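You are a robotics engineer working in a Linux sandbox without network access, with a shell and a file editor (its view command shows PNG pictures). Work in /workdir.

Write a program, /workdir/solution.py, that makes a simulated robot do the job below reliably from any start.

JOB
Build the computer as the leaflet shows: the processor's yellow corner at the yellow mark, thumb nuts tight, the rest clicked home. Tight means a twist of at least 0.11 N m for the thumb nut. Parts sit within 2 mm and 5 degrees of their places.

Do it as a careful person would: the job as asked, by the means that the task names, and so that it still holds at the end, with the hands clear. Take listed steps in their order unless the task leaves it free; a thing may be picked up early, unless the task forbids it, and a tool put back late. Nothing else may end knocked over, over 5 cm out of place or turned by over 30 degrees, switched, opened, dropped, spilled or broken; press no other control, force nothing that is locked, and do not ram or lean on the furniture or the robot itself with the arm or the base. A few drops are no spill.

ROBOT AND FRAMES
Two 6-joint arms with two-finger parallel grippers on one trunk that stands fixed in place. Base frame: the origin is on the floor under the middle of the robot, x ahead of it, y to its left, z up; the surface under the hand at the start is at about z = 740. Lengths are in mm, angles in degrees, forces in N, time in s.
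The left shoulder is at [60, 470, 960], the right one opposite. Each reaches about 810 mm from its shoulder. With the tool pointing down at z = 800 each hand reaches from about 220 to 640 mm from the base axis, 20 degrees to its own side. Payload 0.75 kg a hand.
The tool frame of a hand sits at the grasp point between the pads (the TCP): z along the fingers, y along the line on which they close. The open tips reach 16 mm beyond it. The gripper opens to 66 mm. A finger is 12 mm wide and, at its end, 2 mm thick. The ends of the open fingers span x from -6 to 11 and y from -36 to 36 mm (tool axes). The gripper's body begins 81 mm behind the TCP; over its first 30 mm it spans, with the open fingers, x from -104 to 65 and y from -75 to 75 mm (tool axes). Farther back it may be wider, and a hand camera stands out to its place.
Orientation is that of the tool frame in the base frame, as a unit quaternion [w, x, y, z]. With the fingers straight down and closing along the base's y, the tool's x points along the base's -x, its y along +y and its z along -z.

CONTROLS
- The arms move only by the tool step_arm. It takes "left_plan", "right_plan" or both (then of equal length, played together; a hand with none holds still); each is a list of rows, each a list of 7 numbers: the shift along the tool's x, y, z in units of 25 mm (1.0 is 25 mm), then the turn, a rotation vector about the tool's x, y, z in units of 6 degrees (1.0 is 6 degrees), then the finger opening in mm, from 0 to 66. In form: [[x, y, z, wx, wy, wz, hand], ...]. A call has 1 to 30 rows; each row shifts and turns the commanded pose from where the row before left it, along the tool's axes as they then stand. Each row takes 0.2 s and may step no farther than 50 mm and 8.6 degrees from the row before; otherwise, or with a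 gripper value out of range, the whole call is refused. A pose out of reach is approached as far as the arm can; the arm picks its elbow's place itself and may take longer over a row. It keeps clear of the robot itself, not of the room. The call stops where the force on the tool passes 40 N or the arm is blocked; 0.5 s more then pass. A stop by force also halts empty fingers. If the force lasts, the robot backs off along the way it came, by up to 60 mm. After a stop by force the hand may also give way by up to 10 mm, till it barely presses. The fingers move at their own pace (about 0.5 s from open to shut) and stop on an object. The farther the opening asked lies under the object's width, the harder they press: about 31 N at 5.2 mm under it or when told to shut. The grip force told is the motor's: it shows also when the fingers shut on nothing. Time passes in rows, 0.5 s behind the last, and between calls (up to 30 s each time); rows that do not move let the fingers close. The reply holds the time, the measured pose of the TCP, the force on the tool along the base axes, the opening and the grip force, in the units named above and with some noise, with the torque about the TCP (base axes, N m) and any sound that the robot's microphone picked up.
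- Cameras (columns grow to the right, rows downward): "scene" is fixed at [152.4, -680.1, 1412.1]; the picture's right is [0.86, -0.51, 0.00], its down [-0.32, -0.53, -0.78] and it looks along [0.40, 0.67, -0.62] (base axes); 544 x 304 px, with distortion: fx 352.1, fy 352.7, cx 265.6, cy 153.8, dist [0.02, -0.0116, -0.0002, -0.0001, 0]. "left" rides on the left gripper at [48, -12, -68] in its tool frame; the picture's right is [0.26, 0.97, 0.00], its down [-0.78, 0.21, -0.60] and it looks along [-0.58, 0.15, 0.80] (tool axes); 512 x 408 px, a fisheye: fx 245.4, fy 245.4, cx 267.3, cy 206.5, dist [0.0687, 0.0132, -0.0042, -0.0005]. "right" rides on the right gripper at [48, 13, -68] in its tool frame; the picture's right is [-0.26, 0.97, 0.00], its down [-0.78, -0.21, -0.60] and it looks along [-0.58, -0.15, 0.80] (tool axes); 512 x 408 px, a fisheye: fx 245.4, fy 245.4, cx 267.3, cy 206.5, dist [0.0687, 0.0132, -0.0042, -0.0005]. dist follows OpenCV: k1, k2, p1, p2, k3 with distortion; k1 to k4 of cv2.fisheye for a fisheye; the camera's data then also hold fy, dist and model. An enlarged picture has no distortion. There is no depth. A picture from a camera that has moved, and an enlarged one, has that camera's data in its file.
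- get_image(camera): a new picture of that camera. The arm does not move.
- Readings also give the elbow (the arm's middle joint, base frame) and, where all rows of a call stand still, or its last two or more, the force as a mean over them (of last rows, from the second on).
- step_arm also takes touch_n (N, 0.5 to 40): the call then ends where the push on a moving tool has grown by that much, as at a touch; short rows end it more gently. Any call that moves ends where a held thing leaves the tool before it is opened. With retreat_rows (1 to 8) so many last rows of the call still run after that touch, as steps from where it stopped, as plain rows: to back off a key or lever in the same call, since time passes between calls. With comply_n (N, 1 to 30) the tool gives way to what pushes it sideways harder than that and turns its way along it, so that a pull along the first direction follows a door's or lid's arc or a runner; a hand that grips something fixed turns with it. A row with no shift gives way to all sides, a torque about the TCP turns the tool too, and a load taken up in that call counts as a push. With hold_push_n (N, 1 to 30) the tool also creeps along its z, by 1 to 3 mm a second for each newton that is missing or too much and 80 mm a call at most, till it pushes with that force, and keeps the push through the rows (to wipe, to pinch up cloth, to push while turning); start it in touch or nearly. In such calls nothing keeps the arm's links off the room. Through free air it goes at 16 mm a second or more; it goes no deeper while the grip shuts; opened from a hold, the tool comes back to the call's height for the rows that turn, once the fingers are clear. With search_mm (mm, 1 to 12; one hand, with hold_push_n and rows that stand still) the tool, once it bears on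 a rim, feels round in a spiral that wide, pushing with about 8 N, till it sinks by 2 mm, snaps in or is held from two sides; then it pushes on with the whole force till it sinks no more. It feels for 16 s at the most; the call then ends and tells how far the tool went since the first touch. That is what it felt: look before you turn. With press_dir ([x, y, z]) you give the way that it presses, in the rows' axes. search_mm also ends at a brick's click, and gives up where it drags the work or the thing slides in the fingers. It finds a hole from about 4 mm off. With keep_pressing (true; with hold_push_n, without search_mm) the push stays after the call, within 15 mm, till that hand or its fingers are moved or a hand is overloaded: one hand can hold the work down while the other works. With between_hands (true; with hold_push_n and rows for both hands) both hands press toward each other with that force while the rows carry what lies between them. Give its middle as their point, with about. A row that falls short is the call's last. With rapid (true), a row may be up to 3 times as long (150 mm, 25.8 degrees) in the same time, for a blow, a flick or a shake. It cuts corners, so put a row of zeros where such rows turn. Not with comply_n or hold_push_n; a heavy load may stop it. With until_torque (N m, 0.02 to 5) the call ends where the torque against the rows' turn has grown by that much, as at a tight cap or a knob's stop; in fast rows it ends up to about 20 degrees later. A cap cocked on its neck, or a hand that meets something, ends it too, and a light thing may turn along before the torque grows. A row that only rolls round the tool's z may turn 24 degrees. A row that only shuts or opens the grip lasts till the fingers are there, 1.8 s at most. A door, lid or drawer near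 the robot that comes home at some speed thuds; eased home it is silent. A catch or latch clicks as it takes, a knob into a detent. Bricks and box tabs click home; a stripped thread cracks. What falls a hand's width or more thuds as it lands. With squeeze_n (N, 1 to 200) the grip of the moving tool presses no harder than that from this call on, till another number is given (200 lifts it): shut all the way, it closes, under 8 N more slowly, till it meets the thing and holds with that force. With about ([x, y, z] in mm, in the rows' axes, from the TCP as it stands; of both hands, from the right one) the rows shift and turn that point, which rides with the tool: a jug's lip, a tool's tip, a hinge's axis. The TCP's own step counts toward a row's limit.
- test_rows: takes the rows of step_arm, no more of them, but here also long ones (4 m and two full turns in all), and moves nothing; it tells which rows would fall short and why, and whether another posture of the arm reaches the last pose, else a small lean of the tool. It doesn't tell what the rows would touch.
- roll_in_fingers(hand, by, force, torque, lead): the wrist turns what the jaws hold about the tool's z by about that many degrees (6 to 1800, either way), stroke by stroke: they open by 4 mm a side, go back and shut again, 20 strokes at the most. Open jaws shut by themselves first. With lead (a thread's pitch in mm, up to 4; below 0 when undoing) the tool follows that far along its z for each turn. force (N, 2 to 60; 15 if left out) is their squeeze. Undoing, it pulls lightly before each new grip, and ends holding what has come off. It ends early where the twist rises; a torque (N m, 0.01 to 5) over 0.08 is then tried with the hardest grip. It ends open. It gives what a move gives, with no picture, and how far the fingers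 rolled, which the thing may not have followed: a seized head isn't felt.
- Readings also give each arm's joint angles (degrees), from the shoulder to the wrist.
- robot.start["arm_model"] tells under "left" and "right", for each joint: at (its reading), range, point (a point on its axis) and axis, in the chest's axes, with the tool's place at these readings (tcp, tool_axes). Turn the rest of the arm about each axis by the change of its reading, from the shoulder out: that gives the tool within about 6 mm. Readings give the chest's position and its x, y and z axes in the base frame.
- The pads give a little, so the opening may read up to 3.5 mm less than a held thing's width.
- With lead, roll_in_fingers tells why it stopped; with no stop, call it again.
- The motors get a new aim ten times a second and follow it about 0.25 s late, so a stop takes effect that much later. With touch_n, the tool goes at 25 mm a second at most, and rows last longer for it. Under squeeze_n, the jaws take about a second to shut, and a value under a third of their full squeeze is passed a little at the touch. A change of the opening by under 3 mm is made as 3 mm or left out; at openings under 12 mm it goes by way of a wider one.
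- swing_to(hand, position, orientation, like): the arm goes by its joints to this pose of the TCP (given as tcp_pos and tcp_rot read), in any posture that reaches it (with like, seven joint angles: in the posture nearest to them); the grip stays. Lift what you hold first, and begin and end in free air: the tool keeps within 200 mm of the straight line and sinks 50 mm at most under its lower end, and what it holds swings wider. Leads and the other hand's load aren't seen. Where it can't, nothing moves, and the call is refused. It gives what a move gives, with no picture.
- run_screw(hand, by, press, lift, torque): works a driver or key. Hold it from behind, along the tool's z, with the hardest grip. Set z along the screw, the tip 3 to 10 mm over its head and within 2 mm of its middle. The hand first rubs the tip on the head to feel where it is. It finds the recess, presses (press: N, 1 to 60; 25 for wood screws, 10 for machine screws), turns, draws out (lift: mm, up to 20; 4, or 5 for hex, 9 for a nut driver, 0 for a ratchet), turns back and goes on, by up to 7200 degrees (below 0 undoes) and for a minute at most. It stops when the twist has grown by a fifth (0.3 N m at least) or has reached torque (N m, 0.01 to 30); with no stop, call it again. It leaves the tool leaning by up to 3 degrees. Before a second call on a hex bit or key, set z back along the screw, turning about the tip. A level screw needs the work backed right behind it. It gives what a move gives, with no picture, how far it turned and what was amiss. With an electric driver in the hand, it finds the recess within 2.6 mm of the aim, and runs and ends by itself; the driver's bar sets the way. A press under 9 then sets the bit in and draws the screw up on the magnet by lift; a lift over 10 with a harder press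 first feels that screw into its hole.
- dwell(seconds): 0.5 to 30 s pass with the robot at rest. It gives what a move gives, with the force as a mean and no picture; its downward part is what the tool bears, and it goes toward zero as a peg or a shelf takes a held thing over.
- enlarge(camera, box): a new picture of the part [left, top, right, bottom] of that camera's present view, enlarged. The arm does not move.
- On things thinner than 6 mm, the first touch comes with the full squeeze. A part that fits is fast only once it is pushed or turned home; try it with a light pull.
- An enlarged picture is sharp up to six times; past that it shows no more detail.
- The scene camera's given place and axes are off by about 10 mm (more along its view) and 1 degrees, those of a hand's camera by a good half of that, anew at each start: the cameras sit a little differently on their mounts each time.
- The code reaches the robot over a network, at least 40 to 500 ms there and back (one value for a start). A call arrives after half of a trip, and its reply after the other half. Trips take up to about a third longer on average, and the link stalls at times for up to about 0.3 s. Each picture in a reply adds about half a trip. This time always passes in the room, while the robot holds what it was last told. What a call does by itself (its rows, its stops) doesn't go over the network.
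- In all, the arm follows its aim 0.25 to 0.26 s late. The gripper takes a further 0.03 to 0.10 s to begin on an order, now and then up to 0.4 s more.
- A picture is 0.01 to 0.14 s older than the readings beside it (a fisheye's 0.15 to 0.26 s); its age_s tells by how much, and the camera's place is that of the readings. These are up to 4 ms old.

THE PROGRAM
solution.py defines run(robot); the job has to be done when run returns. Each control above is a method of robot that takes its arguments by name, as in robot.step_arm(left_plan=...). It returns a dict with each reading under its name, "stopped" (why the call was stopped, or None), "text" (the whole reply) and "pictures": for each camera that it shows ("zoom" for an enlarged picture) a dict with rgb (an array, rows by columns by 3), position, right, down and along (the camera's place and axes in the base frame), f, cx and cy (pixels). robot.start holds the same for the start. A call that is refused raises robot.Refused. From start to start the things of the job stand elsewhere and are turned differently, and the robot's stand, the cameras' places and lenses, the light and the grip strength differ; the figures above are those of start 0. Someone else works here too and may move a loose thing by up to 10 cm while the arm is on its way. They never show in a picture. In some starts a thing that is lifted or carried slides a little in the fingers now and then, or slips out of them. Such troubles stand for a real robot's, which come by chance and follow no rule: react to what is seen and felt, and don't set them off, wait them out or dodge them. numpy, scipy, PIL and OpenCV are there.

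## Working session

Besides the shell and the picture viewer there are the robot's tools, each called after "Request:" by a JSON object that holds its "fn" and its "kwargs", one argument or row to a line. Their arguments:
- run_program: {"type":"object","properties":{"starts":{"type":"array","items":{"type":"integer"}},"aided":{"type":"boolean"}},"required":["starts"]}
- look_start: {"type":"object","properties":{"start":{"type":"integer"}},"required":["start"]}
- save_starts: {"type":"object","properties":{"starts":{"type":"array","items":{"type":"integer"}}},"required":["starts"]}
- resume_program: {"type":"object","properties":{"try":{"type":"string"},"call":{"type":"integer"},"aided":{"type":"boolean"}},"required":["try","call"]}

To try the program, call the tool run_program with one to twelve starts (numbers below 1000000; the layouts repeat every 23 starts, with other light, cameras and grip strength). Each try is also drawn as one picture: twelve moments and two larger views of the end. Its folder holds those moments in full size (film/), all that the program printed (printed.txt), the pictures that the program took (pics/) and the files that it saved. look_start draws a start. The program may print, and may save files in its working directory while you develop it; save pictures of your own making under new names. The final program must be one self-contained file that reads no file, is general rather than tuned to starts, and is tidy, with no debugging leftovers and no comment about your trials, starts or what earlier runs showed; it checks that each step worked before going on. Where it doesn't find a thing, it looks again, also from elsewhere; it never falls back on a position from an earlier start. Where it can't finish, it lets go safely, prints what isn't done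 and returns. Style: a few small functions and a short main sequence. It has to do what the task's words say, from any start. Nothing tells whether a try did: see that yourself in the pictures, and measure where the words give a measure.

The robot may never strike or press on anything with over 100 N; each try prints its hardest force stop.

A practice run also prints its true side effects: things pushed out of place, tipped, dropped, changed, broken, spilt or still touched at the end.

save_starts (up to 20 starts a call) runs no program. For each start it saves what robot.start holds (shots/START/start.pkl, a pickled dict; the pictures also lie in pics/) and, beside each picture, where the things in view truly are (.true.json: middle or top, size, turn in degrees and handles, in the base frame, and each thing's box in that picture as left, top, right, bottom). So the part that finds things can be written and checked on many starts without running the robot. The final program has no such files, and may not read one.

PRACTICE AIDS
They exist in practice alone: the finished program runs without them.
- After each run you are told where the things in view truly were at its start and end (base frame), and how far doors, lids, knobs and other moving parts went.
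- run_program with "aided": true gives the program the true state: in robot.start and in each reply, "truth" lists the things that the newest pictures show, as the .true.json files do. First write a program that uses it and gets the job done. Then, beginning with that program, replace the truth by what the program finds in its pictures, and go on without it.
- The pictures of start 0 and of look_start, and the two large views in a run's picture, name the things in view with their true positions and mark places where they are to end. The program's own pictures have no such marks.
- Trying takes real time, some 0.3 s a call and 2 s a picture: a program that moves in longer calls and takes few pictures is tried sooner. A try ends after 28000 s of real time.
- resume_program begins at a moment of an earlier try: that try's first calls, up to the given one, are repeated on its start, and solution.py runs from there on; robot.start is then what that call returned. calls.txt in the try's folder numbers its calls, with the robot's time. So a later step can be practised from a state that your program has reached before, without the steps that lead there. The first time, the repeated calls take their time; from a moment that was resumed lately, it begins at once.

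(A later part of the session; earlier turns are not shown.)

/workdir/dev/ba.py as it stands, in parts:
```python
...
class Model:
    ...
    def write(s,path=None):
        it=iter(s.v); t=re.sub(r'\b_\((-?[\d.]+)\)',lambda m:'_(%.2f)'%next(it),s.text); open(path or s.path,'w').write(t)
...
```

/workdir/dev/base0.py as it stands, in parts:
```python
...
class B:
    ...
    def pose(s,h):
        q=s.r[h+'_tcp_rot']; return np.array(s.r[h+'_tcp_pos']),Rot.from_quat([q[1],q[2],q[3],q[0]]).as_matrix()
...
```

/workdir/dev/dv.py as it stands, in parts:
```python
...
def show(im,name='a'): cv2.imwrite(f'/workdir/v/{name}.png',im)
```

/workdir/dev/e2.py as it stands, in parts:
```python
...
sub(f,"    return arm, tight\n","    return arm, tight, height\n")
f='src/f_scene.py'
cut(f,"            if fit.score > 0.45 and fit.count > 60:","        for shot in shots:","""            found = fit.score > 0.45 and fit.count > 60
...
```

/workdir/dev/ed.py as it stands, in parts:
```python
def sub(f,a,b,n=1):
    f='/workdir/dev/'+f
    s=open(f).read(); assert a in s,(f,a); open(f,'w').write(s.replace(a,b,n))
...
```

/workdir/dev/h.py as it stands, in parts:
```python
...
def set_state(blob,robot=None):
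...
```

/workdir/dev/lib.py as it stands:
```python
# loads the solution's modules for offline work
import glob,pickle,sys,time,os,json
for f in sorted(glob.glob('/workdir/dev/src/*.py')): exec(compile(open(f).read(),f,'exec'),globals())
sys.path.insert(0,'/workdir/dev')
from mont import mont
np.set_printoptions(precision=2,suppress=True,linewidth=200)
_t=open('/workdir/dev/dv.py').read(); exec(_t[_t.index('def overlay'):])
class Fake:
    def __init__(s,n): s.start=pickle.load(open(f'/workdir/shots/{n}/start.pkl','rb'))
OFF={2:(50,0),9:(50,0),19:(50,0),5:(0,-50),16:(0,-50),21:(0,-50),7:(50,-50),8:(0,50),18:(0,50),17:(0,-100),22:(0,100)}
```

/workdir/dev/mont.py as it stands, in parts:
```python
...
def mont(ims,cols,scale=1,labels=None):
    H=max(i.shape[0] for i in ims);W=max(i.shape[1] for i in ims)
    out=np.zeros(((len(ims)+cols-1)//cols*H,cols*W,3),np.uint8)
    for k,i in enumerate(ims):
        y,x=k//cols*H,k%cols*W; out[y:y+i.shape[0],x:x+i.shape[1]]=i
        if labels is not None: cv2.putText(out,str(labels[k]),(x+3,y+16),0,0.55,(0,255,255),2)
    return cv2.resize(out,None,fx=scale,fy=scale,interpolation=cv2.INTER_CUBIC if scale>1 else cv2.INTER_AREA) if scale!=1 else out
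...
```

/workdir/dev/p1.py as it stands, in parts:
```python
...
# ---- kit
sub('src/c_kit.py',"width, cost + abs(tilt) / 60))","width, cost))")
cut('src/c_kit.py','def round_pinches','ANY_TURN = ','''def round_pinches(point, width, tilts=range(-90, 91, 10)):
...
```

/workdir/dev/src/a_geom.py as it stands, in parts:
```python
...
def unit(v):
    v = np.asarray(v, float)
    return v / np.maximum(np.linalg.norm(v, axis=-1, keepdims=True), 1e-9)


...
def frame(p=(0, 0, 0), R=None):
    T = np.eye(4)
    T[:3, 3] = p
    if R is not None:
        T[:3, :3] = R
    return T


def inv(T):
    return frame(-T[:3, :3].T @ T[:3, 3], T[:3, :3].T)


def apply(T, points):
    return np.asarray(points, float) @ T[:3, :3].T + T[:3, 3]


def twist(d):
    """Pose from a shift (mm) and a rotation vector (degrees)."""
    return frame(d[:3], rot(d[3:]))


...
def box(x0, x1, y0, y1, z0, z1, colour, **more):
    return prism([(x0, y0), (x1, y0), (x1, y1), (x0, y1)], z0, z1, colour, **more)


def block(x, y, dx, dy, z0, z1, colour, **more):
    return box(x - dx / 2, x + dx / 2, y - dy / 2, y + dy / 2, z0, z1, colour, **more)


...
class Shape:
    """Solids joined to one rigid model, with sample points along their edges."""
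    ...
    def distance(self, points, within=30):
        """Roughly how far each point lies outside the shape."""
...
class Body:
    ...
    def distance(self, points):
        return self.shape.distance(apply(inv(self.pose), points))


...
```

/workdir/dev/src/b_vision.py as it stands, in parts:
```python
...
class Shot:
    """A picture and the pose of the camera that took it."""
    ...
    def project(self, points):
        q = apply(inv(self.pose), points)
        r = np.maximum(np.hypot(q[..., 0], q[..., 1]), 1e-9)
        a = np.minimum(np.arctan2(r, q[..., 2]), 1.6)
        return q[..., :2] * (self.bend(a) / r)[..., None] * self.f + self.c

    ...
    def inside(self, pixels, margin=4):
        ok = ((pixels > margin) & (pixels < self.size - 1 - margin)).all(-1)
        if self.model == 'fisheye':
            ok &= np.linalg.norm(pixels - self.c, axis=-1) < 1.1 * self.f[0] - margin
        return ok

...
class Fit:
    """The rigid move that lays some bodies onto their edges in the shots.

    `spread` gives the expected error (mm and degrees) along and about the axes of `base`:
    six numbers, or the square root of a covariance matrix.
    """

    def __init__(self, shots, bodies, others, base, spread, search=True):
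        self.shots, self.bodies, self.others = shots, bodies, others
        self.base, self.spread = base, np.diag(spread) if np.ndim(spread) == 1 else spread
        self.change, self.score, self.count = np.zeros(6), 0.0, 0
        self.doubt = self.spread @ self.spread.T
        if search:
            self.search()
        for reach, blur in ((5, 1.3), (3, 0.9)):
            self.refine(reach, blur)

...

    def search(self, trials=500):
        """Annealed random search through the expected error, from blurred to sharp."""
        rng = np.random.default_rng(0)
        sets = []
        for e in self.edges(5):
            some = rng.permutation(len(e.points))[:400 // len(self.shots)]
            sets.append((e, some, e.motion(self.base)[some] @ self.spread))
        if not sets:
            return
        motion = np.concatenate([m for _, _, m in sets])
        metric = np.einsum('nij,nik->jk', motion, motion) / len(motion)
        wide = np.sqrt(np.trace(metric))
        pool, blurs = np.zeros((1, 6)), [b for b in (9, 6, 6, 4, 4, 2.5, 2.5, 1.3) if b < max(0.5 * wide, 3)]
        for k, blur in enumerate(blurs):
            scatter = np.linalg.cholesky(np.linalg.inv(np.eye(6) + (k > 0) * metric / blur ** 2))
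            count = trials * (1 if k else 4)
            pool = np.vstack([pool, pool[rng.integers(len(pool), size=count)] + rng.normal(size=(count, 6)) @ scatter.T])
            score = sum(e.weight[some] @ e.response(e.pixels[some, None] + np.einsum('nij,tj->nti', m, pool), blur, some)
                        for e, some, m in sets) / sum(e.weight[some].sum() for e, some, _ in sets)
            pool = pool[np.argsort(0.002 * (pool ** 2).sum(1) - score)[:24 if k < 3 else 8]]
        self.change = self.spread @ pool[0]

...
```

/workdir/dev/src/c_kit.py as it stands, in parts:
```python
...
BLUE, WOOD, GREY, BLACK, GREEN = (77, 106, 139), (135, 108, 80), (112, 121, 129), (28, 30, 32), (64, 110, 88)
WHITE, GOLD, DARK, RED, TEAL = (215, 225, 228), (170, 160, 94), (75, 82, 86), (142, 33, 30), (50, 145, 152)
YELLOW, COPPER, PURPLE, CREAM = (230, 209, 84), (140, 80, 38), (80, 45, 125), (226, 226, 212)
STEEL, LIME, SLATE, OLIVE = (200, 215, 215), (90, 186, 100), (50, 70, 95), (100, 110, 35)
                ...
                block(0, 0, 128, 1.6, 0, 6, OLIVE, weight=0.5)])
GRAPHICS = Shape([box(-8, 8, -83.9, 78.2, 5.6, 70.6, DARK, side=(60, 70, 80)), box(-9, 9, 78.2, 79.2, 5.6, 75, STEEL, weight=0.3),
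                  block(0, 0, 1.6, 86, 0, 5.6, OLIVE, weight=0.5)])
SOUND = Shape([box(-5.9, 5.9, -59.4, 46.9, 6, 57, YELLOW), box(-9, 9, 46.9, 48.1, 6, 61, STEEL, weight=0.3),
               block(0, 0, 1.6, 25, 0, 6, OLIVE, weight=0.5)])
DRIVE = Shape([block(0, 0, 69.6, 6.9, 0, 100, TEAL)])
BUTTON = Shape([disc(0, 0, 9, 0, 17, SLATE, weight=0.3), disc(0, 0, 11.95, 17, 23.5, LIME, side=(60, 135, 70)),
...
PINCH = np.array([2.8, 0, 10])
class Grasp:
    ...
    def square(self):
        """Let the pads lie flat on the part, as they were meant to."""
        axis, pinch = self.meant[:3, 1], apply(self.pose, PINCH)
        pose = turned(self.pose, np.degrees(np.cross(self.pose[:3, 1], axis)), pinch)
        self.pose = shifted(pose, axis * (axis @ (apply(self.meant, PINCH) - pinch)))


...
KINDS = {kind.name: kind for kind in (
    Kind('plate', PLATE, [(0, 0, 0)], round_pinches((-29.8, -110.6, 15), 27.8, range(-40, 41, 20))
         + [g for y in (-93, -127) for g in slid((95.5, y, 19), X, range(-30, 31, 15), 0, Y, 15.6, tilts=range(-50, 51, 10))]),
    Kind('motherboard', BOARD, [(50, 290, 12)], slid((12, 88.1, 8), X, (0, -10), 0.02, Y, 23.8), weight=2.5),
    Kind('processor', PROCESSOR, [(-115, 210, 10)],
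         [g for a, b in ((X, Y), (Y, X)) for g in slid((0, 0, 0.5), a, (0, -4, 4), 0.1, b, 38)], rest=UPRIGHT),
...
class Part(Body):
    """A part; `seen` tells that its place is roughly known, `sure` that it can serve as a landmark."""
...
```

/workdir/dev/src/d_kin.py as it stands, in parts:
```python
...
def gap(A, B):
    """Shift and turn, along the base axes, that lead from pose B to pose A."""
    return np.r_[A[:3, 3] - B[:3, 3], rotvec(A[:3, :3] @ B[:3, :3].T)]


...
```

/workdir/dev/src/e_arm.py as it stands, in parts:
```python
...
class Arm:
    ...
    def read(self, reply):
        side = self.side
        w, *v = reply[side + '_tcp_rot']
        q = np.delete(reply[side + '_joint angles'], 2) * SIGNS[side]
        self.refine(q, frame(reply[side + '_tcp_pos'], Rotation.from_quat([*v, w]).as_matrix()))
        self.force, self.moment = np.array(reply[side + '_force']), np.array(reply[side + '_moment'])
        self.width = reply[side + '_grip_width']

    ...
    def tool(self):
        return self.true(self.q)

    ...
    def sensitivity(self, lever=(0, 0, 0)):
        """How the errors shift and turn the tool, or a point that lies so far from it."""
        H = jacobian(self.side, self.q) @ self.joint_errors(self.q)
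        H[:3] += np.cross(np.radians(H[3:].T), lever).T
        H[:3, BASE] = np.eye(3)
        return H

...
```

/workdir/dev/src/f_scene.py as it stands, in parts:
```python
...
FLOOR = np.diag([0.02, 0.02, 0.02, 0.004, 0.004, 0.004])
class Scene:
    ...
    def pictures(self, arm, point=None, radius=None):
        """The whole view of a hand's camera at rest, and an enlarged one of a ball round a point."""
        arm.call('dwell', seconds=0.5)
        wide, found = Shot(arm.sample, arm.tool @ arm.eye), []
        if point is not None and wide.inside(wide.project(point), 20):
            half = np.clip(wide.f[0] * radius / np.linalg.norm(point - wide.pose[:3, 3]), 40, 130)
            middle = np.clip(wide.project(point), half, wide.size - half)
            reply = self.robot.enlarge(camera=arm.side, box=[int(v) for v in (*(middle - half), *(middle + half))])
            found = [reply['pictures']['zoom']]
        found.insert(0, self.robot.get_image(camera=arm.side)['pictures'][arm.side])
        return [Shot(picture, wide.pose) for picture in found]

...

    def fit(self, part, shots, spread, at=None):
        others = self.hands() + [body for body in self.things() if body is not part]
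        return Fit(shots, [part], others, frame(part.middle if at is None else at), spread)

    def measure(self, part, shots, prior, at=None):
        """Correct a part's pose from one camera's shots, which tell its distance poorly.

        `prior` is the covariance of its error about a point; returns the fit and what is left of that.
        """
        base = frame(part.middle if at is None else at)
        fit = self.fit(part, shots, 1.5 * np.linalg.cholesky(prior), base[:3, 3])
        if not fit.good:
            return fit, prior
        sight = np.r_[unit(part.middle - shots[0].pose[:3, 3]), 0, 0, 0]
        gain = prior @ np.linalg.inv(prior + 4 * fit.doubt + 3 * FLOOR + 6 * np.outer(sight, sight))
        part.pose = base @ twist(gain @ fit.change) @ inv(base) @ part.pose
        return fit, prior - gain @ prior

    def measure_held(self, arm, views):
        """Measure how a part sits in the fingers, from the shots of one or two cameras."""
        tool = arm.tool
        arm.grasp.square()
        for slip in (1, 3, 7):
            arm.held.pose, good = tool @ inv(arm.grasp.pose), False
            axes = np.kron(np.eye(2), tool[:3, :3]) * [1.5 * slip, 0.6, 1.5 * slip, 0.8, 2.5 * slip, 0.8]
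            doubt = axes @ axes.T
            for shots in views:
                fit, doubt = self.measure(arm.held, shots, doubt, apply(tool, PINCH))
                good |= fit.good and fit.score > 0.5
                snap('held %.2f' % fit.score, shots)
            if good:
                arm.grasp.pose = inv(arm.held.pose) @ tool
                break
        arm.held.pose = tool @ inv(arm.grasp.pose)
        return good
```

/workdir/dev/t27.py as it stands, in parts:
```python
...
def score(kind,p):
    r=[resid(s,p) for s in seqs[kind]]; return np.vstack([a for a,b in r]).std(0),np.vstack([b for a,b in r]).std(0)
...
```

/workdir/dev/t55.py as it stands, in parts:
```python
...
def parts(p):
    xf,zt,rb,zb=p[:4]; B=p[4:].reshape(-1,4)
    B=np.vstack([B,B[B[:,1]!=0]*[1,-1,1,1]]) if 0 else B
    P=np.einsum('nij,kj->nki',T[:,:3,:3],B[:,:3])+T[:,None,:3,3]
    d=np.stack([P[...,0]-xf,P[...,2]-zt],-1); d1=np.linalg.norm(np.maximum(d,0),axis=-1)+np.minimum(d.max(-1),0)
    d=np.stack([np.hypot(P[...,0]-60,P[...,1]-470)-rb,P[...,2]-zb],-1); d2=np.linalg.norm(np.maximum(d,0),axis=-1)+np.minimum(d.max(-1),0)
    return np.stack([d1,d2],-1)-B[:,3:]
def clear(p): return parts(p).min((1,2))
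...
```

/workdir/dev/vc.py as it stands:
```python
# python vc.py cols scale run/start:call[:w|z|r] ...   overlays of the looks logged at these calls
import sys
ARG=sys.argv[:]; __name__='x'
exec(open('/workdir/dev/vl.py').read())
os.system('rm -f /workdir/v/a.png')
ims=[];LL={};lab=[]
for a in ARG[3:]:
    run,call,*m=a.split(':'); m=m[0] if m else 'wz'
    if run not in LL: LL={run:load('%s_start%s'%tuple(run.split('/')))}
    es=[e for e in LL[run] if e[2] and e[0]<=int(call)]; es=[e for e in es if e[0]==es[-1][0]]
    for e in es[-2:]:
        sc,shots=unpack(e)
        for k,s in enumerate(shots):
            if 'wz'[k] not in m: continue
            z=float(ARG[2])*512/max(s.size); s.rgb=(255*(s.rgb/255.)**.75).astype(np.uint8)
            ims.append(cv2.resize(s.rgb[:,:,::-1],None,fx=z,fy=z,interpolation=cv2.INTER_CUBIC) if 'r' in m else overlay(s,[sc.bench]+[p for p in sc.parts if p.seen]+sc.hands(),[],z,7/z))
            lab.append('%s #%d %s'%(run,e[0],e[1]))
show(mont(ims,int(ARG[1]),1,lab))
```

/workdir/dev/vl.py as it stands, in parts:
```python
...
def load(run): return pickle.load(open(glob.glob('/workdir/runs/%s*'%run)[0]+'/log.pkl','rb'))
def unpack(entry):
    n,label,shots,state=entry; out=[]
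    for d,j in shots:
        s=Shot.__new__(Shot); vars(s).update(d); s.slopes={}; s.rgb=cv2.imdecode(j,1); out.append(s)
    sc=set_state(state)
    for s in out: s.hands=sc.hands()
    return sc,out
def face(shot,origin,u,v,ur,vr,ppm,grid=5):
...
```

View /workdir/v/a.png

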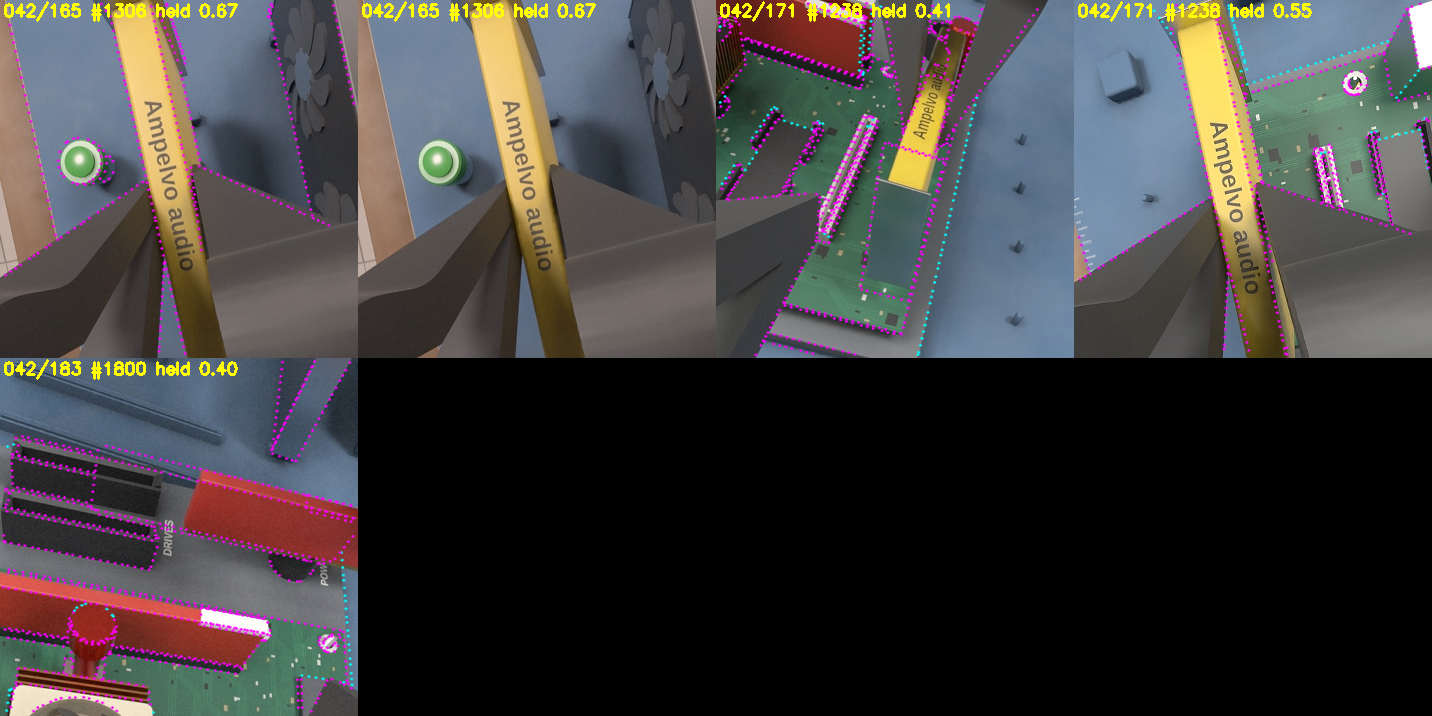

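```bash
cd /workdir/dev; cat > t64.py <<'E'
import sys
ARG=sys.argv[:]; __name__='x'
exec(open('/workdir/dev/vl.py').read())
def best(L,idx,normal,lab=None,lo=0,hi=9999):
    bb=(0,)
    for e in L:
        if not e[2] or len(e[2])<2 or not lo<=e[0]<=hi: continue
        st=pickle.loads(e[3]); P=st[1][idx]['pose']; d=e[2][1][0]; s=Shot.__new__(Shot); vars(s).update(d)
        m=apply(P,KP[idx].shape.middle); v=s.pose[:3,3]-m; c=unit(v)@P[:3,:3]@normal
        if s.inside(s.project(m),120) and c*s.f[0]/np.linalg.norm(v)>bb[0] and c>0.45: bb=(c*s.f[0]/np.linalg.norm(v),e,P)
    return bb
KP=[Part(kind, home) for kind in KINDS.values() for home in kind.homes]
ims=[];lab=[]
L=load('042_start164'); L2=load('042_start181')
for LL,idx,n,o,u,v,ur,vr,ppm,lo,hi in ((L,15,Y,(0,3.45,0),-X,Z,(-42,42),(-5,108),3.6,0,9999),(L,15,-Y,(0,-3.45,0),X,Z,(-42,42),(-5,108),3.6,0,9999),(L,13,-X,(-8,0,0),-Y,Z,(-90,90),(-5,80),2.6,0,9999),(L2,8,Z,(0,0,15.2),X,Y,(-32,32),(-32,32),6,1400,1485),(L2,8,Z,(0,0,15.2),X,Y,(-32,32),(-32,32),6,0,1362),(L2,12,X,(5.9,0,0),Y,Z,(-70,60),(-5,68),3,0,9999)):
    b=best(LL,idx,n,lo=lo,hi=hi)
    if len(b)==1: print('none',idx,n); continue
    sc,sh=unpack(b[1]); P=b[2]; ims.append(face(sh[1],apply(P,o),P[:3,:3]@u,P[:3,:3]@v,ur,vr,ppm,10)); lab.append('')
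show(mont(ims,3,1,lab))
E
python t64.py
```

```text
none 15 [-0. -1. -0.]
```

View /workdir/v/a.png

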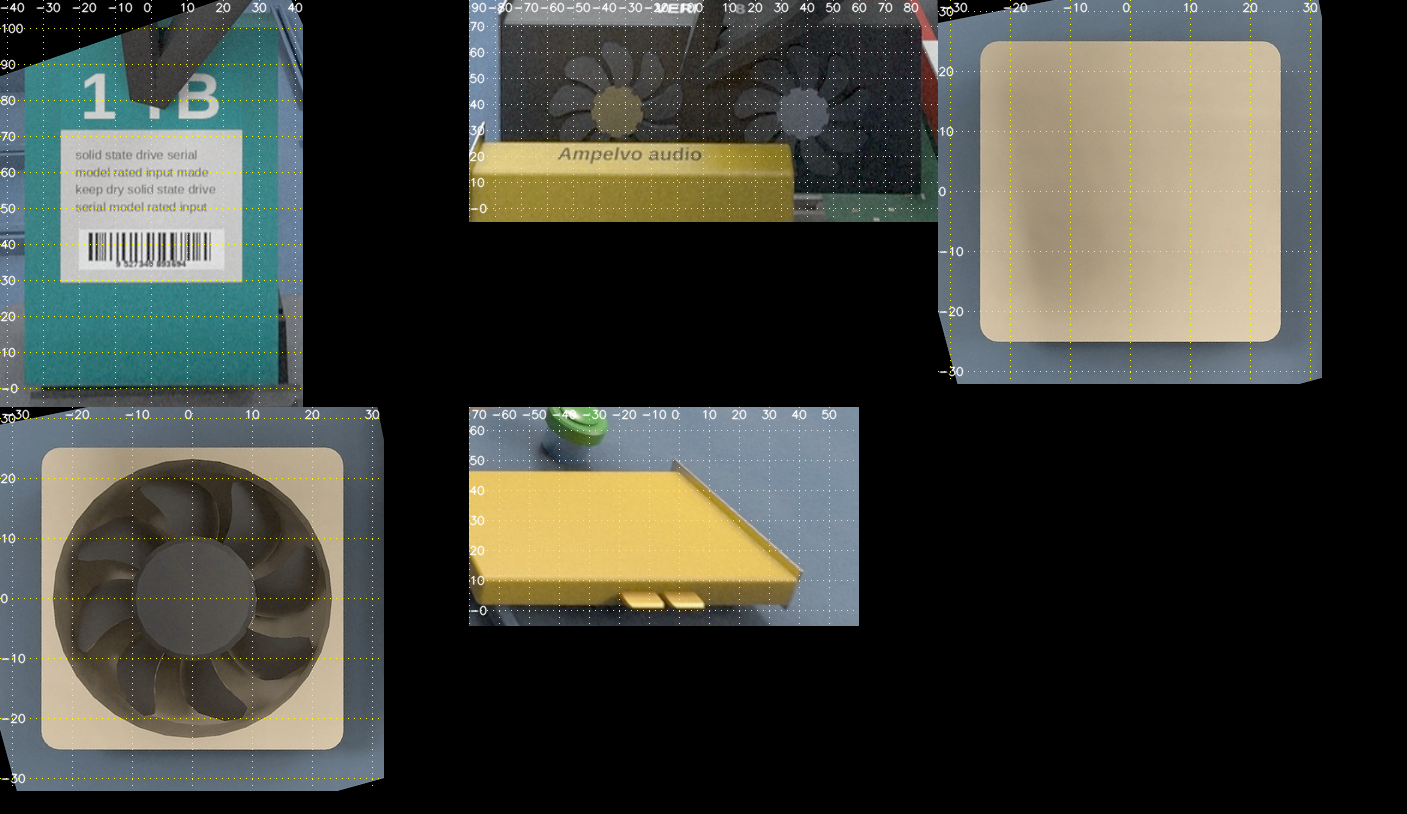

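```bash
cd /workdir/dev; cp -r src src_bak6; cat ed.py; cat > e1.py <<'E'
from ed import *
sub('c_kit.py','''GRAPHICS = Shape([box(-8, 8, -83.9, 78.2, 5.6, 70.6, DARK, side=(60, 70, 80)), box(-9, 9, 78.2, 79.2, 5.6, 75, STEEL, weight=0.3),
                  block(0, 0, 1.6, 86, 0, 5.6, OLIVE, weight=0.5)])
SOUND = Shape([box(-5.9, 5.9, -59.4, 46.9, 6, 57, YELLOW), box(-9, 9, 46.9, 48.1, 6, 61, STEEL, weight=0.3),
               block(0, 0, 1.6, 25, 0, 6, OLIVE, weight=0.5)])
DRIVE = Shape([block(0, 0, 69.6, 6.9, 0, 100, TEAL)])''','''GRAPHICS = Shape([box(-8, 8, -83.9, 78.2, 5.6, 70.6, (72, 73, 72), side=(42, 44, 48)), block(0, 0, 1.6, 86, 0, 5.6, OLIVE, weight=0.5),
                  box(-9, 9, 78.2, 79.2, 5.6, 75, GREY, weight=0.15)])
SOUND = Shape([box(-5.9, 5.9, -59.4, 46.9, 6, 57, YELLOW), block(0, 0, 1.6, 25, 0, 6, OLIVE, weight=0.5),
               box(-9, 9, 46.9, 48.1, 6, 61, GREY, weight=0.15)])
DRIVE = Shape([block(0, 0, 69.6, 6.9, 0, 100, TEAL), box(-25, 25, 3.45, 3.55, 29.5, 71.7, WHITE, weight=0.6)])''')
sub('b_vision.py','''    six numbers, or the square root of a covariance matrix.
    """

    def __init__(self, shots, bodies, others, base, spread, search=True):''','''    six numbers, or the square root of a covariance matrix. A move that large costs `price` in score.
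    """

    def __init__(self, shots, bodies, others, base, spread, search=True, price=0.002):''')
sub('b_vision.py','''            self.search()
''','''            self.search(price)
''')
sub('b_vision.py','def search(self, trials=500):','def search(self, price, trials=500):')
sub('b_vision.py','np.argsort(0.002 * (pool','np.argsort(price * (pool')
sub('f_scene.py','frame(part.middle if at is None else at), spread)','frame(part.middle if at is None else at), spread, price=PRICE)')
sub('f_scene.py','FLOOR = ','PRICE = 0.01\nFLOOR = ')
sub('f_scene.py','wide.f[0] * radius /','wide.f[0] * max(radius, 45) /')
E
python e1.py; cat > t65.py <<'E'
# pick looks of parts that are at home: score and error
import sys,collections
ARG=sys.argv[:]; __name__='x'
exec(open('/workdir/dev/vl.py').read())
F='/workdir/dev/picks.pkl'
if not os.path.exists(F):
    D=[]
    for d in sorted(glob.glob('/workdir/runs/042*')):
        L=load(d.split('/')[-1]); cnt=collections.Counter()
        for e in L:
            if e[1]!='pick' or len(e[2])<2: continue
            sc=set_state(e[3]); s=e[2][1][0]['pose']
            arm=min(sc.arms,key=lambda a:np.linalg.norm((a.tool@a.eye-s)[:3,3]))
            i=min(range(1,17),key=lambda i:sc.parts[i].distance(apply(arm.tool,PINCH)[None]-20*Z)[0]+np.linalg.norm(sc.parts[i].middle-arm.tool[:3,3])/100)
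            cnt[i]+=1
            if cnt[i]<=2: D.append((d[-3:],i,e))
    pickle.dump(D,open(F,'wb'))
D=pickle.load(open(F,'rb')); H=[frame(h) for k in KINDS.values() for h in k.homes]
PRICE=float(ARG[1]); R=collections.defaultdict(list)
for run,i,e in D:
    if len(ARG)>2 and str(i) not in ARG[2:]: continue
    sc,sh=unpack(e); p=sc.parts[i]
    if np.linalg.norm(gap(p.pose,H[i])[:3])>5 or p.pose[2,2]<0.98: continue
    p.pose=H[i]; fit,_=sc.measure(p,sh,np.diag([2,2,.5,.7,.7,2])**2); d=apply(p.pose,p.shape.middle)-apply(H[i],p.shape.middle)
    R[p.kind.name].append((fit.score,*d,gap(p.pose,H[i])[5]))
for k,v in R.items():
    v=np.array(v); print(k.ljust(14),len(v),'score',np.percentile(v[:,0],[0,15,50]),'mean',v[:,1:].mean(0),'sd',v[:,1:].std(0),'max',np.abs(v[:,1:]).max(0))
E
(python t65.py 0.002; echo; python t65.py 0.01) 2>&1 | cut -c1-200
```

```text
def sub(f,a,b,n=1):
    f='/workdir/dev/'+f
    s=open(f).read(); assert a in s,(f,a); open(f,'w').write(s.replace(a,b,n))
def cut(f,a,b,new):
    f='/workdir/dev/'+f
    s=open(f).read(); i=s.index(a); j=s.index(b,i+1) if b else len(s); open(f,'w').write(s[:i]+new+s[j:])
motherboard    22 score [0.77 0.82 0.84] mean [ 0.37 -0.31  0.02 -0.05] sd [0.37 0.71 0.07 0.1 ] max [1.08 1.69 0.19 0.31]
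thumb nut      32 score [0.43 0.59 0.65] mean [ 0.56  0.22  0.   -0.51] sd [0.67 0.33 0.04 1.23] max [2.69 1.05 0.11 2.41]
processor      20 score [0.57 0.66 0.71] mean [ 0.36 -0.14  0.02  0.06] sd [0.56 0.57 0.07 0.15] max [1.31 1.61 0.19 0.29]
cooler         14 score [0.58 0.6  0.63] mean [-0.05  0.5  -0.02 -0.08] sd [0.27 0.25 0.02 0.11] max [0.62 1.05 0.05 0.26]
heat sink      10 score [0.52 0.7  0.85] mean [-0.76 -0.09  0.01 -0.05] sd [2.36 0.64 0.05 0.05] max [7.83 1.12 0.12 0.12]
memory stick   44 score [0.52 0.6  0.7 ] mean [ 0.07 -0.14 -0.   -0.19] sd [0.43 0.53 0.03 0.31] max [1.36 1.69 0.09 0.87]
sound card     21 score [0.43 0.62 0.7 ] mean [ 0.48  0.    0.02 -0.01] sd [0.37 1.39 0.1  0.21] max [1.   3.91 0.4  0.58]
graphics card  21 score [0.23 0.3  0.64] mean [-0.07  1.31  0.04  0.08] sd [0.49 1.14 0.06 0.14] max [0.95 3.23 0.21 0.44]
power button   14 score [0.37 0.43 0.53] mean [ 0.15  0.42 -0.01  0.05] sd [0.42 0.77 0.02 0.32] max [1.26 1.56 0.04 0.81]
drive          42 score [0.16 0.35 0.45] mean [ 0.1  -0.15  0.01 -0.61] sd [0.26 0.71 0.02 1.23] max [0.81 2.52 0.06 4.38]
fan            14 score [0.84 0.85 0.88] mean [ 0.22 -0.05  0.03 -0.12] sd [0.34 0.76 0.02 0.19] max [0.56 1.5  0.06 0.47]

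motherboard    22 score [0.77 0.82 0.84] mean [ 0.37 -0.31  0.02 -0.05] sd [0.37 0.71 0.07 0.1 ] max [1.08 1.69 0.19 0.31]
thumb nut      32 score [0.43 0.59 0.65] mean [ 0.56  0.22  0.   -0.51] sd [0.67 0.33 0.04 1.23] max [2.69 1.05 0.11 2.41]
processor      20 score [0.57 0.66 0.71] mean [ 0.36 -0.14  0.02  0.06] sd [0.56 0.57 0.07 0.15] max [1.31 1.61 0.19 0.29]
cooler         14 score [0.58 0.6  0.63] mean [-0.05  0.5  -0.02 -0.08] sd [0.27 0.25 0.02 0.11] max [0.62 1.05 0.05 0.26]
heat sink      10 score [0.52 0.7  0.85] mean [-0.76 -0.09  0.01 -0.05] sd [2.36 0.64 0.05 0.05] max [7.83 1.12 0.12 0.12]
memory stick   44 score [0.52 0.6  0.7 ] mean [ 0.07 -0.14 -0.   -0.19] sd [0.43 0.53 0.03 0.31] max [1.36 1.69 0.09 0.87]
sound card     21 score [0.43 0.62 0.7 ] mean [ 0.48  0.    0.02 -0.01] sd [0.37 1.39 0.1  0.21] max [1.   3.91 0.4  0.58]
graphics card  21 score [0.23 0.3  0.64] mean [-0.07  1.31  0.04  0.08] sd [0.49 1.14 0.06 0.14] max [0.95 3.23 0.21 0.44]
power button   14 score [0.37 0.43 0.53] mean [ 0.15  0.42 -0.01  0.05] sd [0.42 0.77 0.02 0.32] max [1.26 1.56 0.04 0.81]
drive          42 score [0.16 0.35 0.45] mean [ 0.1  -0.15  0.01 -0.61] sd [0.26 0.71 0.02 1.23] max [0.81 2.52 0.06 4.38]
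fan            14 score [0.84 0.85 0.88] mean [ 0.22 -0.05  0.03 -0.12] sd [0.34 0.76 0.02 0.19] max [0.56 1.5  0.06 0.47]Traceback (most recent call last):
  File "/workdir/dev/e1.py", line 2, in <module>
    sub('c_kit.py','''GRAPHICS = Shape([box(-8, 8, -83.9, 78.2, 5.6, 70.6, DARK, side=(60, 70, 80)), box(-9, 9, 78.2, 79.2, 5.6, 75, STEEL, weight=0.3),
    ~~~^^^^^^^^^^^^^^^^^^^^^^^^^^^^^^^^^^^^^^^^^^^^^^^^^^^^^^^^^^^^^^^^^^^^^^^^^^^^^^^^^^^^^^^^^^^^^^^^^^^^^^^^^^^^^^^^^^^^^^^^^^^^^^^^^^^^^^^^^^^^^^^^^
                      block(0, 0, 1.6, 86, 0, 5.6, OLIVE, weight=0.5)])
                      ^^^^^^^^^^^^^^^^^^^^^^^^^^^^^^^^^^^^^^^^^^^^^^^^^
    ...<5 lines>...
                   box(-9, 9, 46.9, 48.1, 6, 61, GREY, weight=0.15)])
                   ^^^^^^^^^^^^^^^^^^^^^^^^^^^^^^^^^^^^^^^^^^^^^^^^^^
    DRIVE = Shape([block(0, 0, 69.6, 6.9, 0, 100, TEAL), box(-25, 25, 3.45, 3.55, 29.5, 71.7, WHITE, weight=0.6)])''')
    ^^^^^^^^^^^^^^^^^^^^^^^^^^^^^^^^^^^^^^^^^^^^^^^^^^^^^^^^^^^^^^^^^^^^^^^^^^^^^^^^^^^^^^^^^^^^^^^^^^^^^^^^^^^^^^^^^^
  File "/workdir/dev/ed.py", line 3, in sub
    s=open(f).read(); assert a in s,(f,a); open(f,'w').write(s.replace(a,b,n))
      ~~~~^^^
FileNotFoundError: [Errno 2] No such file or directory: '/workdir/dev/c_kit.py'
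```

```bash
cd /workdir/dev; cat > ed.py <<'E'
import os
def P(f): return '/workdir/dev/src/'+f if os.path.exists('/workdir/dev/src/'+f) else '/workdir/dev/'+f
def sub(f,a,b,n=1):
    f=P(f); s=open(f).read(); assert a in s,(f,a[:80]); open(f,'w').write(s.replace(a,b,n))
def cut(f,a,b,new):
    f=P(f); s=open(f).read(); i=s.index(a); j=s.index(b,i+1) if b else len(s); open(f,'w').write(s[:i]+new+s[j:])
E
python e1.py 2>&1 | tail -1; (python t65.py 0.01 & python t65.py 0.025 >/tmp/o2; wait; echo; cat /tmp/o2) 2>&1 | cut -c1-200
```

```text
motherboard    22 score [0.77 0.81 0.84] mean [ 0.37 -0.31  0.02 -0.05] sd [0.37 0.71 0.07 0.1 ] max [1.08 1.69 0.19 0.31]
thumb nut      32 score [0.41 0.58 0.64] mean [ 0.58  0.2   0.01 -0.05] sd [0.68 0.34 0.04 1.05] max [2.71 1.04 0.1  2.33]
processor      20 score [0.57 0.67 0.71] mean [ 0.36 -0.14  0.02  0.06] sd [0.56 0.57 0.07 0.14] max [1.33 1.61 0.2  0.28]
cooler         14 score [0.51 0.58 0.63] mean [-0.04  0.44 -0.02 -0.09] sd [0.27 0.22 0.01 0.12] max [0.63 0.8  0.03 0.27]
heat sink      10 score [0.62 0.71 0.85] mean [-0.37 -0.08  0.01 -0.05] sd [1.19 0.61 0.04 0.05] max [3.93 1.11 0.09 0.12]
memory stick   44 score [0.49 0.62 0.69] mean [ 0.04 -0.16 -0.   -0.17] sd [0.43 0.5  0.03 0.31] max [1.5  1.68 0.07 0.95]
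sound card     21 score [0.66 0.69 0.78] mean [ 0.3  -1.09 -0.02 -0.03] sd [0.39 0.61 0.05 0.14] max [0.83 2.72 0.12 0.3 ]
graphics card  21 score [0.22 0.58 0.72] mean [-0.05 -0.09  0.02  0.06] sd [0.45 1.06 0.04 0.17] max [1.02 2.74 0.13 0.54]
power button   14 score [0.37 0.49 0.56] mean [ 0.2   0.24 -0.   -0.  ] sd [0.3  0.7  0.02 0.29] max [0.93 1.56 0.04 0.74]
drive          42 score [0.2  0.5  0.61] mean [ 0.08  0.21  0.02 -0.2 ] sd [0.19 0.53 0.02 0.84] max [0.44 2.19 0.06 2.83]
fan            14 score [0.84 0.85 0.88] mean [ 0.22 -0.05  0.03 -0.13] sd [0.34 0.76 0.02 0.19] max [0.56 1.5  0.06 0.47]

motherboard    22 score [0.77 0.82 0.85] mean [ 0.37 -0.31  0.02 -0.05] sd [0.37 0.71 0.07 0.1 ] max [1.08 1.69 0.19 0.31]
thumb nut      32 score [0.47 0.58 0.63] mean [ 0.58  0.2   0.01 -0.06] sd [0.68 0.34 0.05 0.83] max [2.72 1.04 0.13 1.91]
processor      20 score [0.57 0.66 0.71] mean [ 0.35 -0.15  0.01  0.06] sd [0.56 0.57 0.06 0.14] max [1.31 1.62 0.19 0.28]
cooler         14 score [0.58 0.6  0.64] mean [-0.04  0.5  -0.02 -0.08] sd [0.28 0.26 0.02 0.12] max [0.63 1.04 0.05 0.26]
heat sink      10 score [0.7  0.71 0.85] mean [ 0.02 -0.02  0.02 -0.05] sd [0.1  0.62 0.03 0.05] max [0.15 1.12 0.09 0.12]
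memory stick   44 score [0.48 0.62 0.69] mean [ 0.07 -0.14 -0.   -0.18] sd [0.45 0.52 0.03 0.34] max [1.6  1.41 0.09 0.92]
sound card     21 score [0.64 0.7  0.79] mean [ 0.28 -1.07 -0.02 -0.04] sd [0.34 0.61 0.06 0.13] max [0.85 2.72 0.11 0.32]
graphics card  21 score [0.3  0.63 0.71] mean [-0.07  0.14  0.02  0.07] sd [0.45 0.99 0.04 0.19] max [1.02 2.34 0.12 0.54]
power button   14 score [0.39 0.48 0.55] mean [ 0.19  0.24 -0.   -0.02] sd [0.3  0.7  0.02 0.26] max [0.93 1.53 0.04 0.59]
drive          42 score [0.33 0.51 0.6 ] mean [ 0.08  0.13  0.02 -0.13] sd [0.19 0.34 0.02 0.73] max [0.55 1.05 0.06 3.16]
fan            14 score [0.84 0.85 0.88] mean [ 0.22 -0.04  0.03 -0.14] sd [0.34 0.76 0.02 0.18] max [0.56 1.5  0.06 0.47]
```

```bash
cd /workdir/dev; cat > e2.py <<'E'
from ed import *
sub('f_scene.py','PRICE = 0.01\n','')
sub('f_scene.py','''    def fit(self, part, shots, spread, at=None):''','''    def fit(self, part, shots, spread, at=None, price=0.02):''')
sub('f_scene.py','price=PRICE','price=price')
cut('f_scene.py','    def measure(self','\0' if 0 else None,'''    def measure(self, part, shots, prior, at=None):
        """Correct a part's pose from one camera's shots, which tell its distance poorly.

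        `prior` is the covariance of its error about a point; returns the fit and what is left of that.
        """
        base = frame(part.middle if at is None else at)
        fit = self.fit(part, shots, 1.5 * np.linalg.cholesky(prior), base[:3, 3])
        if not fit.good:
            return fit, prior
        sight = np.r_[unit(part.middle - shots[0].pose[:3, 3]), 0, 0, 0]
        gain = prior @ np.linalg.inv(prior + 4 * fit.doubt + 3 * FLOOR + 6 * np.outer(sight, sight))
        part.pose = base @ twist(gain @ fit.change) @ inv(base) @ part.pose
        return fit, prior - gain @ prior

    def catch_slide(self, arm, shots, usual):
        """Follow a held part that has sunk or swung in the fingers, if that explains the shots clearly better."""
        part, tool = arm.held, arm.tool
        pinch, closing = apply(tool, PINCH), tool[:3, 1]
        sink, swing = np.r_[Z - closing * closing[2], 0, 0, 0], np.r_[0, 0, 0, closing]
        best, least = None, self.fit(part, shots, 1.5 * np.linalg.cholesky(usual), pinch).score
        for mm, degrees in ((9, 4), (3, 14)):
            spread = np.linalg.cholesky(2 * usual + mm ** 2 * np.outer(sink, sink) + degrees ** 2 * np.outer(swing, swing))
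            fit = self.fit(part, shots, spread, pinch, price=0.008)
            if fit.good and fit.score > (best.score if best else least + 0.08):
                best = fit
        if best:
            part.pose = best.move @ part.pose
        say('slide', least, best and (best.score, best.change))

    def measure_held(self, arm, own, watched=()):
        """Measure how a part sits in the fingers from the hand's own shots, and where it is from the other hand's."""
        part, tool = arm.held, arm.tool
        pinch, axes = apply(tool, PINCH), np.kron(np.eye(2), tool[:3, :3]) * [1.5, 0.6, 1.5, 0.8, 2, 0.8]
        arm.grasp.square()
        part.pose = tool @ inv(arm.grasp.pose)
        self.catch_slide(arm, [*own, *watched], axes @ axes.T)
        fit, doubt = self.measure(part, own, axes @ axes.T, pinch)
        good = fit.good
        snap('held %.2f' % fit.score, own)
        if watched:
            H = arm.sensitivity(pinch - tool[:3, 3])
            fit, _ = self.measure(part, watched, doubt + 2 * H @ arm.doubt @ H.T, pinch)
            snap('held %.2f' % fit.score, watched)
        arm.grasp.pose = inv(part.pose) @ tool
        return good or fit.good
''')
E
python e2.py; cat > t66.py <<'E'
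# replay of held measurements
import sys,collections,re
ARG=sys.argv[:]; __name__='x'
exec(open('/workdir/dev/vl.py').read())
MSG=[]
def say(*a): MSG.append(a)
def snap(l,s): MSG.append((l,))
for run in ARG[2:]:
    L=load('042_start'+run); groups=collections.OrderedDict()
    for e in L:
        if e[1].startswith('held'): groups.setdefault(e[0],[]).append(e)
    cur=None
    for n,es in groups.items():
        sc,_=unpack(es[-1]); arm=[a for a in sc.arms if a.held][0]; i=sc.parts.index(arm.held)
        if str(i) not in ARG[1].split(',') and ARG[1]!='all': continue
        own=wat=()
        for e in es[:2]:
            sh=unpack(e)[1]
            if np.linalg.norm((sh[0].pose-arm.tool@arm.eye)[:3,3])<8: own=sh
            else: wat=sh
        off=lambda P: gap(P@frame(PINCH),arm.grasp.meant@frame(PINCH))
        old=off(inv(arm.held.pose)@arm.tool)
        if cur is None or cur[0]!=i or not np.allclose(cur[1],arm.grasp.meant) or (not wat and n-cur[3]>25): cur=[i,arm.grasp.meant,arm.grasp.pose,n]; k=0
        k+=1; cur[3]=n
        if k>4: continue
        arm.grasp.pose=cur[2]; MSG.clear(); t=time.time(); g=sc.measure_held(arm,own,wat); cur[2]=arm.grasp.pose; new=off(cur[2])
        if np.abs(new-old).max()>(2 if wat else 4) or MSG[0][2]:
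            print(run,n,arm.held.kind.name[:6],k,'old',old.round(0),'new',new.round(0),'tight %.2f'%MSG[0][1],MSG[0][2] and '%.2f'%MSG[0][2][0],[m[0][5:] for m in MSG[1:]])
E
(python t66.py 10,11,12,13,15,16 165 168 171 183 > /tmp/o1 & python t66.py 10,11,12,13,15,16 162 164 166 169 175 178 >/tmp/o2; wait; cat /tmp/o1 /tmp/o2) 2>&1 | cut -c1-200
```

```text
165 1233 memory 3 old [-1. -0. -0. -3.  0. -0.] new [-1.  0. -0.  0.  1. -0.] tight 0.62 None ['0.61', '0.80']
165 1315 sound  2 old [ 0. -4.  6. -9. -0.  1.] new [-0. -1.  0.  0.  0. -0.] tight 0.57 None ['0.71', '0.62']
165 1324 sound  3 old [  0.  -4.   8. -11.   0.   1.] new [-0. -1.  0.  0.  1.  0.] tight 0.63 None ['0.73', '0.72']
165 1334 sound  4 old [ -1.  -5.  12. -21.  -0.  -0.] new [-0. -1.  0. -0.  1.  0.] tight 0.60 None ['0.74', '0.69']
168 1357 memory 2 old [ 0. -0.  0. -1.  2.  0.] new [-2. -0.  0.  0.  2.  0.] tight 0.78 None ['0.98', '0.75']
168 1517 sound  1 old [-2. -1.  6. -2.  2.  1.] new [ 1. -5. 19.  3.  2. -0.] tight 0.16 0.75 ['0.76']
168 1526 sound  2 old [ 1.  1. 18.  1.  3.  1.] new [ 0. -3. 18.  1.  3.  0.] tight 0.60 None ['0.68', '0.58']
168 1533 sound  3 old [ 0.  1. 18.  0.  3.  1.] new [ 0.  2. 18.  0.  3.  0.] tight 0.56 0.66 ['0.71', '0.75']
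168 1620 graphi 2 old [ 1.  1.  5.  2. -3. -1.] new [0. 3. 8. 3. 1. 0.] tight 0.42 0.52 ['0.55', '0.59']
168 1958 drive 1 old [ 2. -0.  9. -0.  2. -1.] new [ 1. -0. 11. -1. -0. -1.] tight 0.43 0.66 ['0.68']
171 1216 sound  2 old [ 0. -4.  1. -1.  0.  0.] new [ 0. -0.  2.  0.  1.  0.] tight 0.59 None ['0.67', '0.68']
171 1223 sound  3 old [ 0. -4.  1. -3.  0.  0.] new [-0. -0.  1.  0.  1.  0.] tight 0.54 None ['0.67', '0.68']
171 1231 sound  4 old [ 0. -5.  2. -1.  0.  0.] new [ 0. -0.  1.  0.  1.  0.] tight 0.55 None ['0.65', '0.58']
171 1492 graphi 1 old [-1. -0.  5.  0.  1.  0.] new [ 1.  1. 15.  1.  1.  0.] tight 0.43 0.68 ['0.75']
171 1501 graphi 2 old [ 1. -2. 12.  1.  3.  0.] new [ 0.  0. 15.  1.  2.  0.] tight 0.61 None ['0.65', '0.73']
183 1691 memory 1 old [  2.   1.  -8.  -0. -10.  -1.] new [ 0.  0.  0.  0.  0. -0.] tight 0.31 None ['0.31']
183 1715 memory 4 old [-36.  -2.  17.   0.   5.   0.] new [ 0. -0.  1. -0.  1. -0.] tight 0.58 None ['0.49', '0.87']
183 1954 sound  1 old [ 0. -0.  1. -5.  0.  1.] new [ 0.  0.  1. -1. -0. -0.] tight 0.77 None ['0.77']
162 940 memory 2 old [ 2.  0.  3.  1. -1.  0.] new [ 4. -0.  5.  0. -5. -1.] tight 0.57 None ['0.66', '0.33']
162 949 memory 3 old [ 2.  0.  3.  1. -1.  0.] new [ 4. -0.  4.  2. -4. -0.] tight 0.46 0.68 ['0.63', '0.36']
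162 959 memory 4 old [ 2.  0.  3.  0. -1.  0.] new [ 4. -0.  5.  0. -5. -0.] tight 0.69 None ['0.69', '0.35']
164 1355 memory 3 old [1. 0. 2. 0. 0. 0.] new [ 2. -1.  4. -0. -2. -0.] tight 0.75 None ['0.78', '0.42']
164 1483 sound  2 old [-0. -0.  0.  0.  1.  0.] new [-0.  5.  0.  0.  1.  0.] tight 0.62 None ['0.63', '0.64']
164 1491 sound  3 old [ 0. -0. -0.  1.  2.  1.] new [-1.  6. -0.  0.  1.  0.] tight 0.64 None ['0.61', '0.57']
164 1501 sound  4 old [-0. -0. -1.  0.  1.  0.] new [-1.  4. -1.  0.  1.  0.] tight 0.51 0.63 ['0.65', '0.64']
164 1868 drive 3 old [ 2. -0. -1. -0.  0.  0.] new [-1.  0.  0.  0.  0. -0.] tight 0.59 None ['0.47', '0.71']
164 1875 drive 4 old [ 1. -0. -1.  0.  1.  0.] new [-1. -0.  1. -0.  0. -0.] tight 0.56 None ['0.46', '0.68']
166 1045 memory 2 old [ 2. -1.  2. -3.  3. -0.] new [ 0. -0.  2.  0.  1.  0.] tight 0.70 None ['0.94', '0.62']
166 1854 drive 3 old [ 1. -0.  7. -2.  0.  0.] new [ 1. -0. -0. -0.  1. -0.] tight 0.71 None ['0.70', '0.81']
166 1865 drive 4 old [ 0.  0.  2. -0.  0. -0.] new [ 1. -0. -0.  0.  1. -0.] tight 0.75 None ['0.72', '0.96']
169 824 memory 1 old [ -8.  -0.  -4.   1. -19.  -1.] new [ 1. -0.  0. -0. -0. -0.] tight 0.34 None ['0.34']
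169 843 memory 3 old [ 0.  0.  1. -0. -1.  0.] new [ 3. -0.  1. -0.  1. -0.] tight 0.57 None ['0.64', '0.66']
169 851 memory 4 old [ 1. -0.  2.  0. -1.  0.] new [ 6. -0.  2.  1.  0. -0.] tight 0.57 None ['0.64', '0.74']
175 1109 memory 1 old [ 0.  0.  1.  0.  1. -0.] new [-2. -2. 11.  1.  5.  1.] tight 0.63 0.75 ['0.78']
175 1118 memory 2 old [ 1.  0.  1.  1.  1. -0.] new [-0. -0.  1.  0.  1. -0.] tight 0.47 0.65 ['0.63', '0.83']
178 1276 memory 2 old [ 1.  0.  1.  0. -0.  0.] new [ 3. -0.  0.  1. -0.  0.] tight 0.48 0.66 ['0.63', '0.69']
178 1283 memory 3 old [ 0.  0. -0. -0. -0.  0.] new [ 3. -0. -0.  1. -0.  0.] tight 0.65 None ['0.73', '0.73']
```

```bash
cd /workdir/dev; python vc.py 4 0.85 042/169:851:z 042/162:949:z 042/164:1491:z 042/183:1715:z
```

```text
(no output)
```

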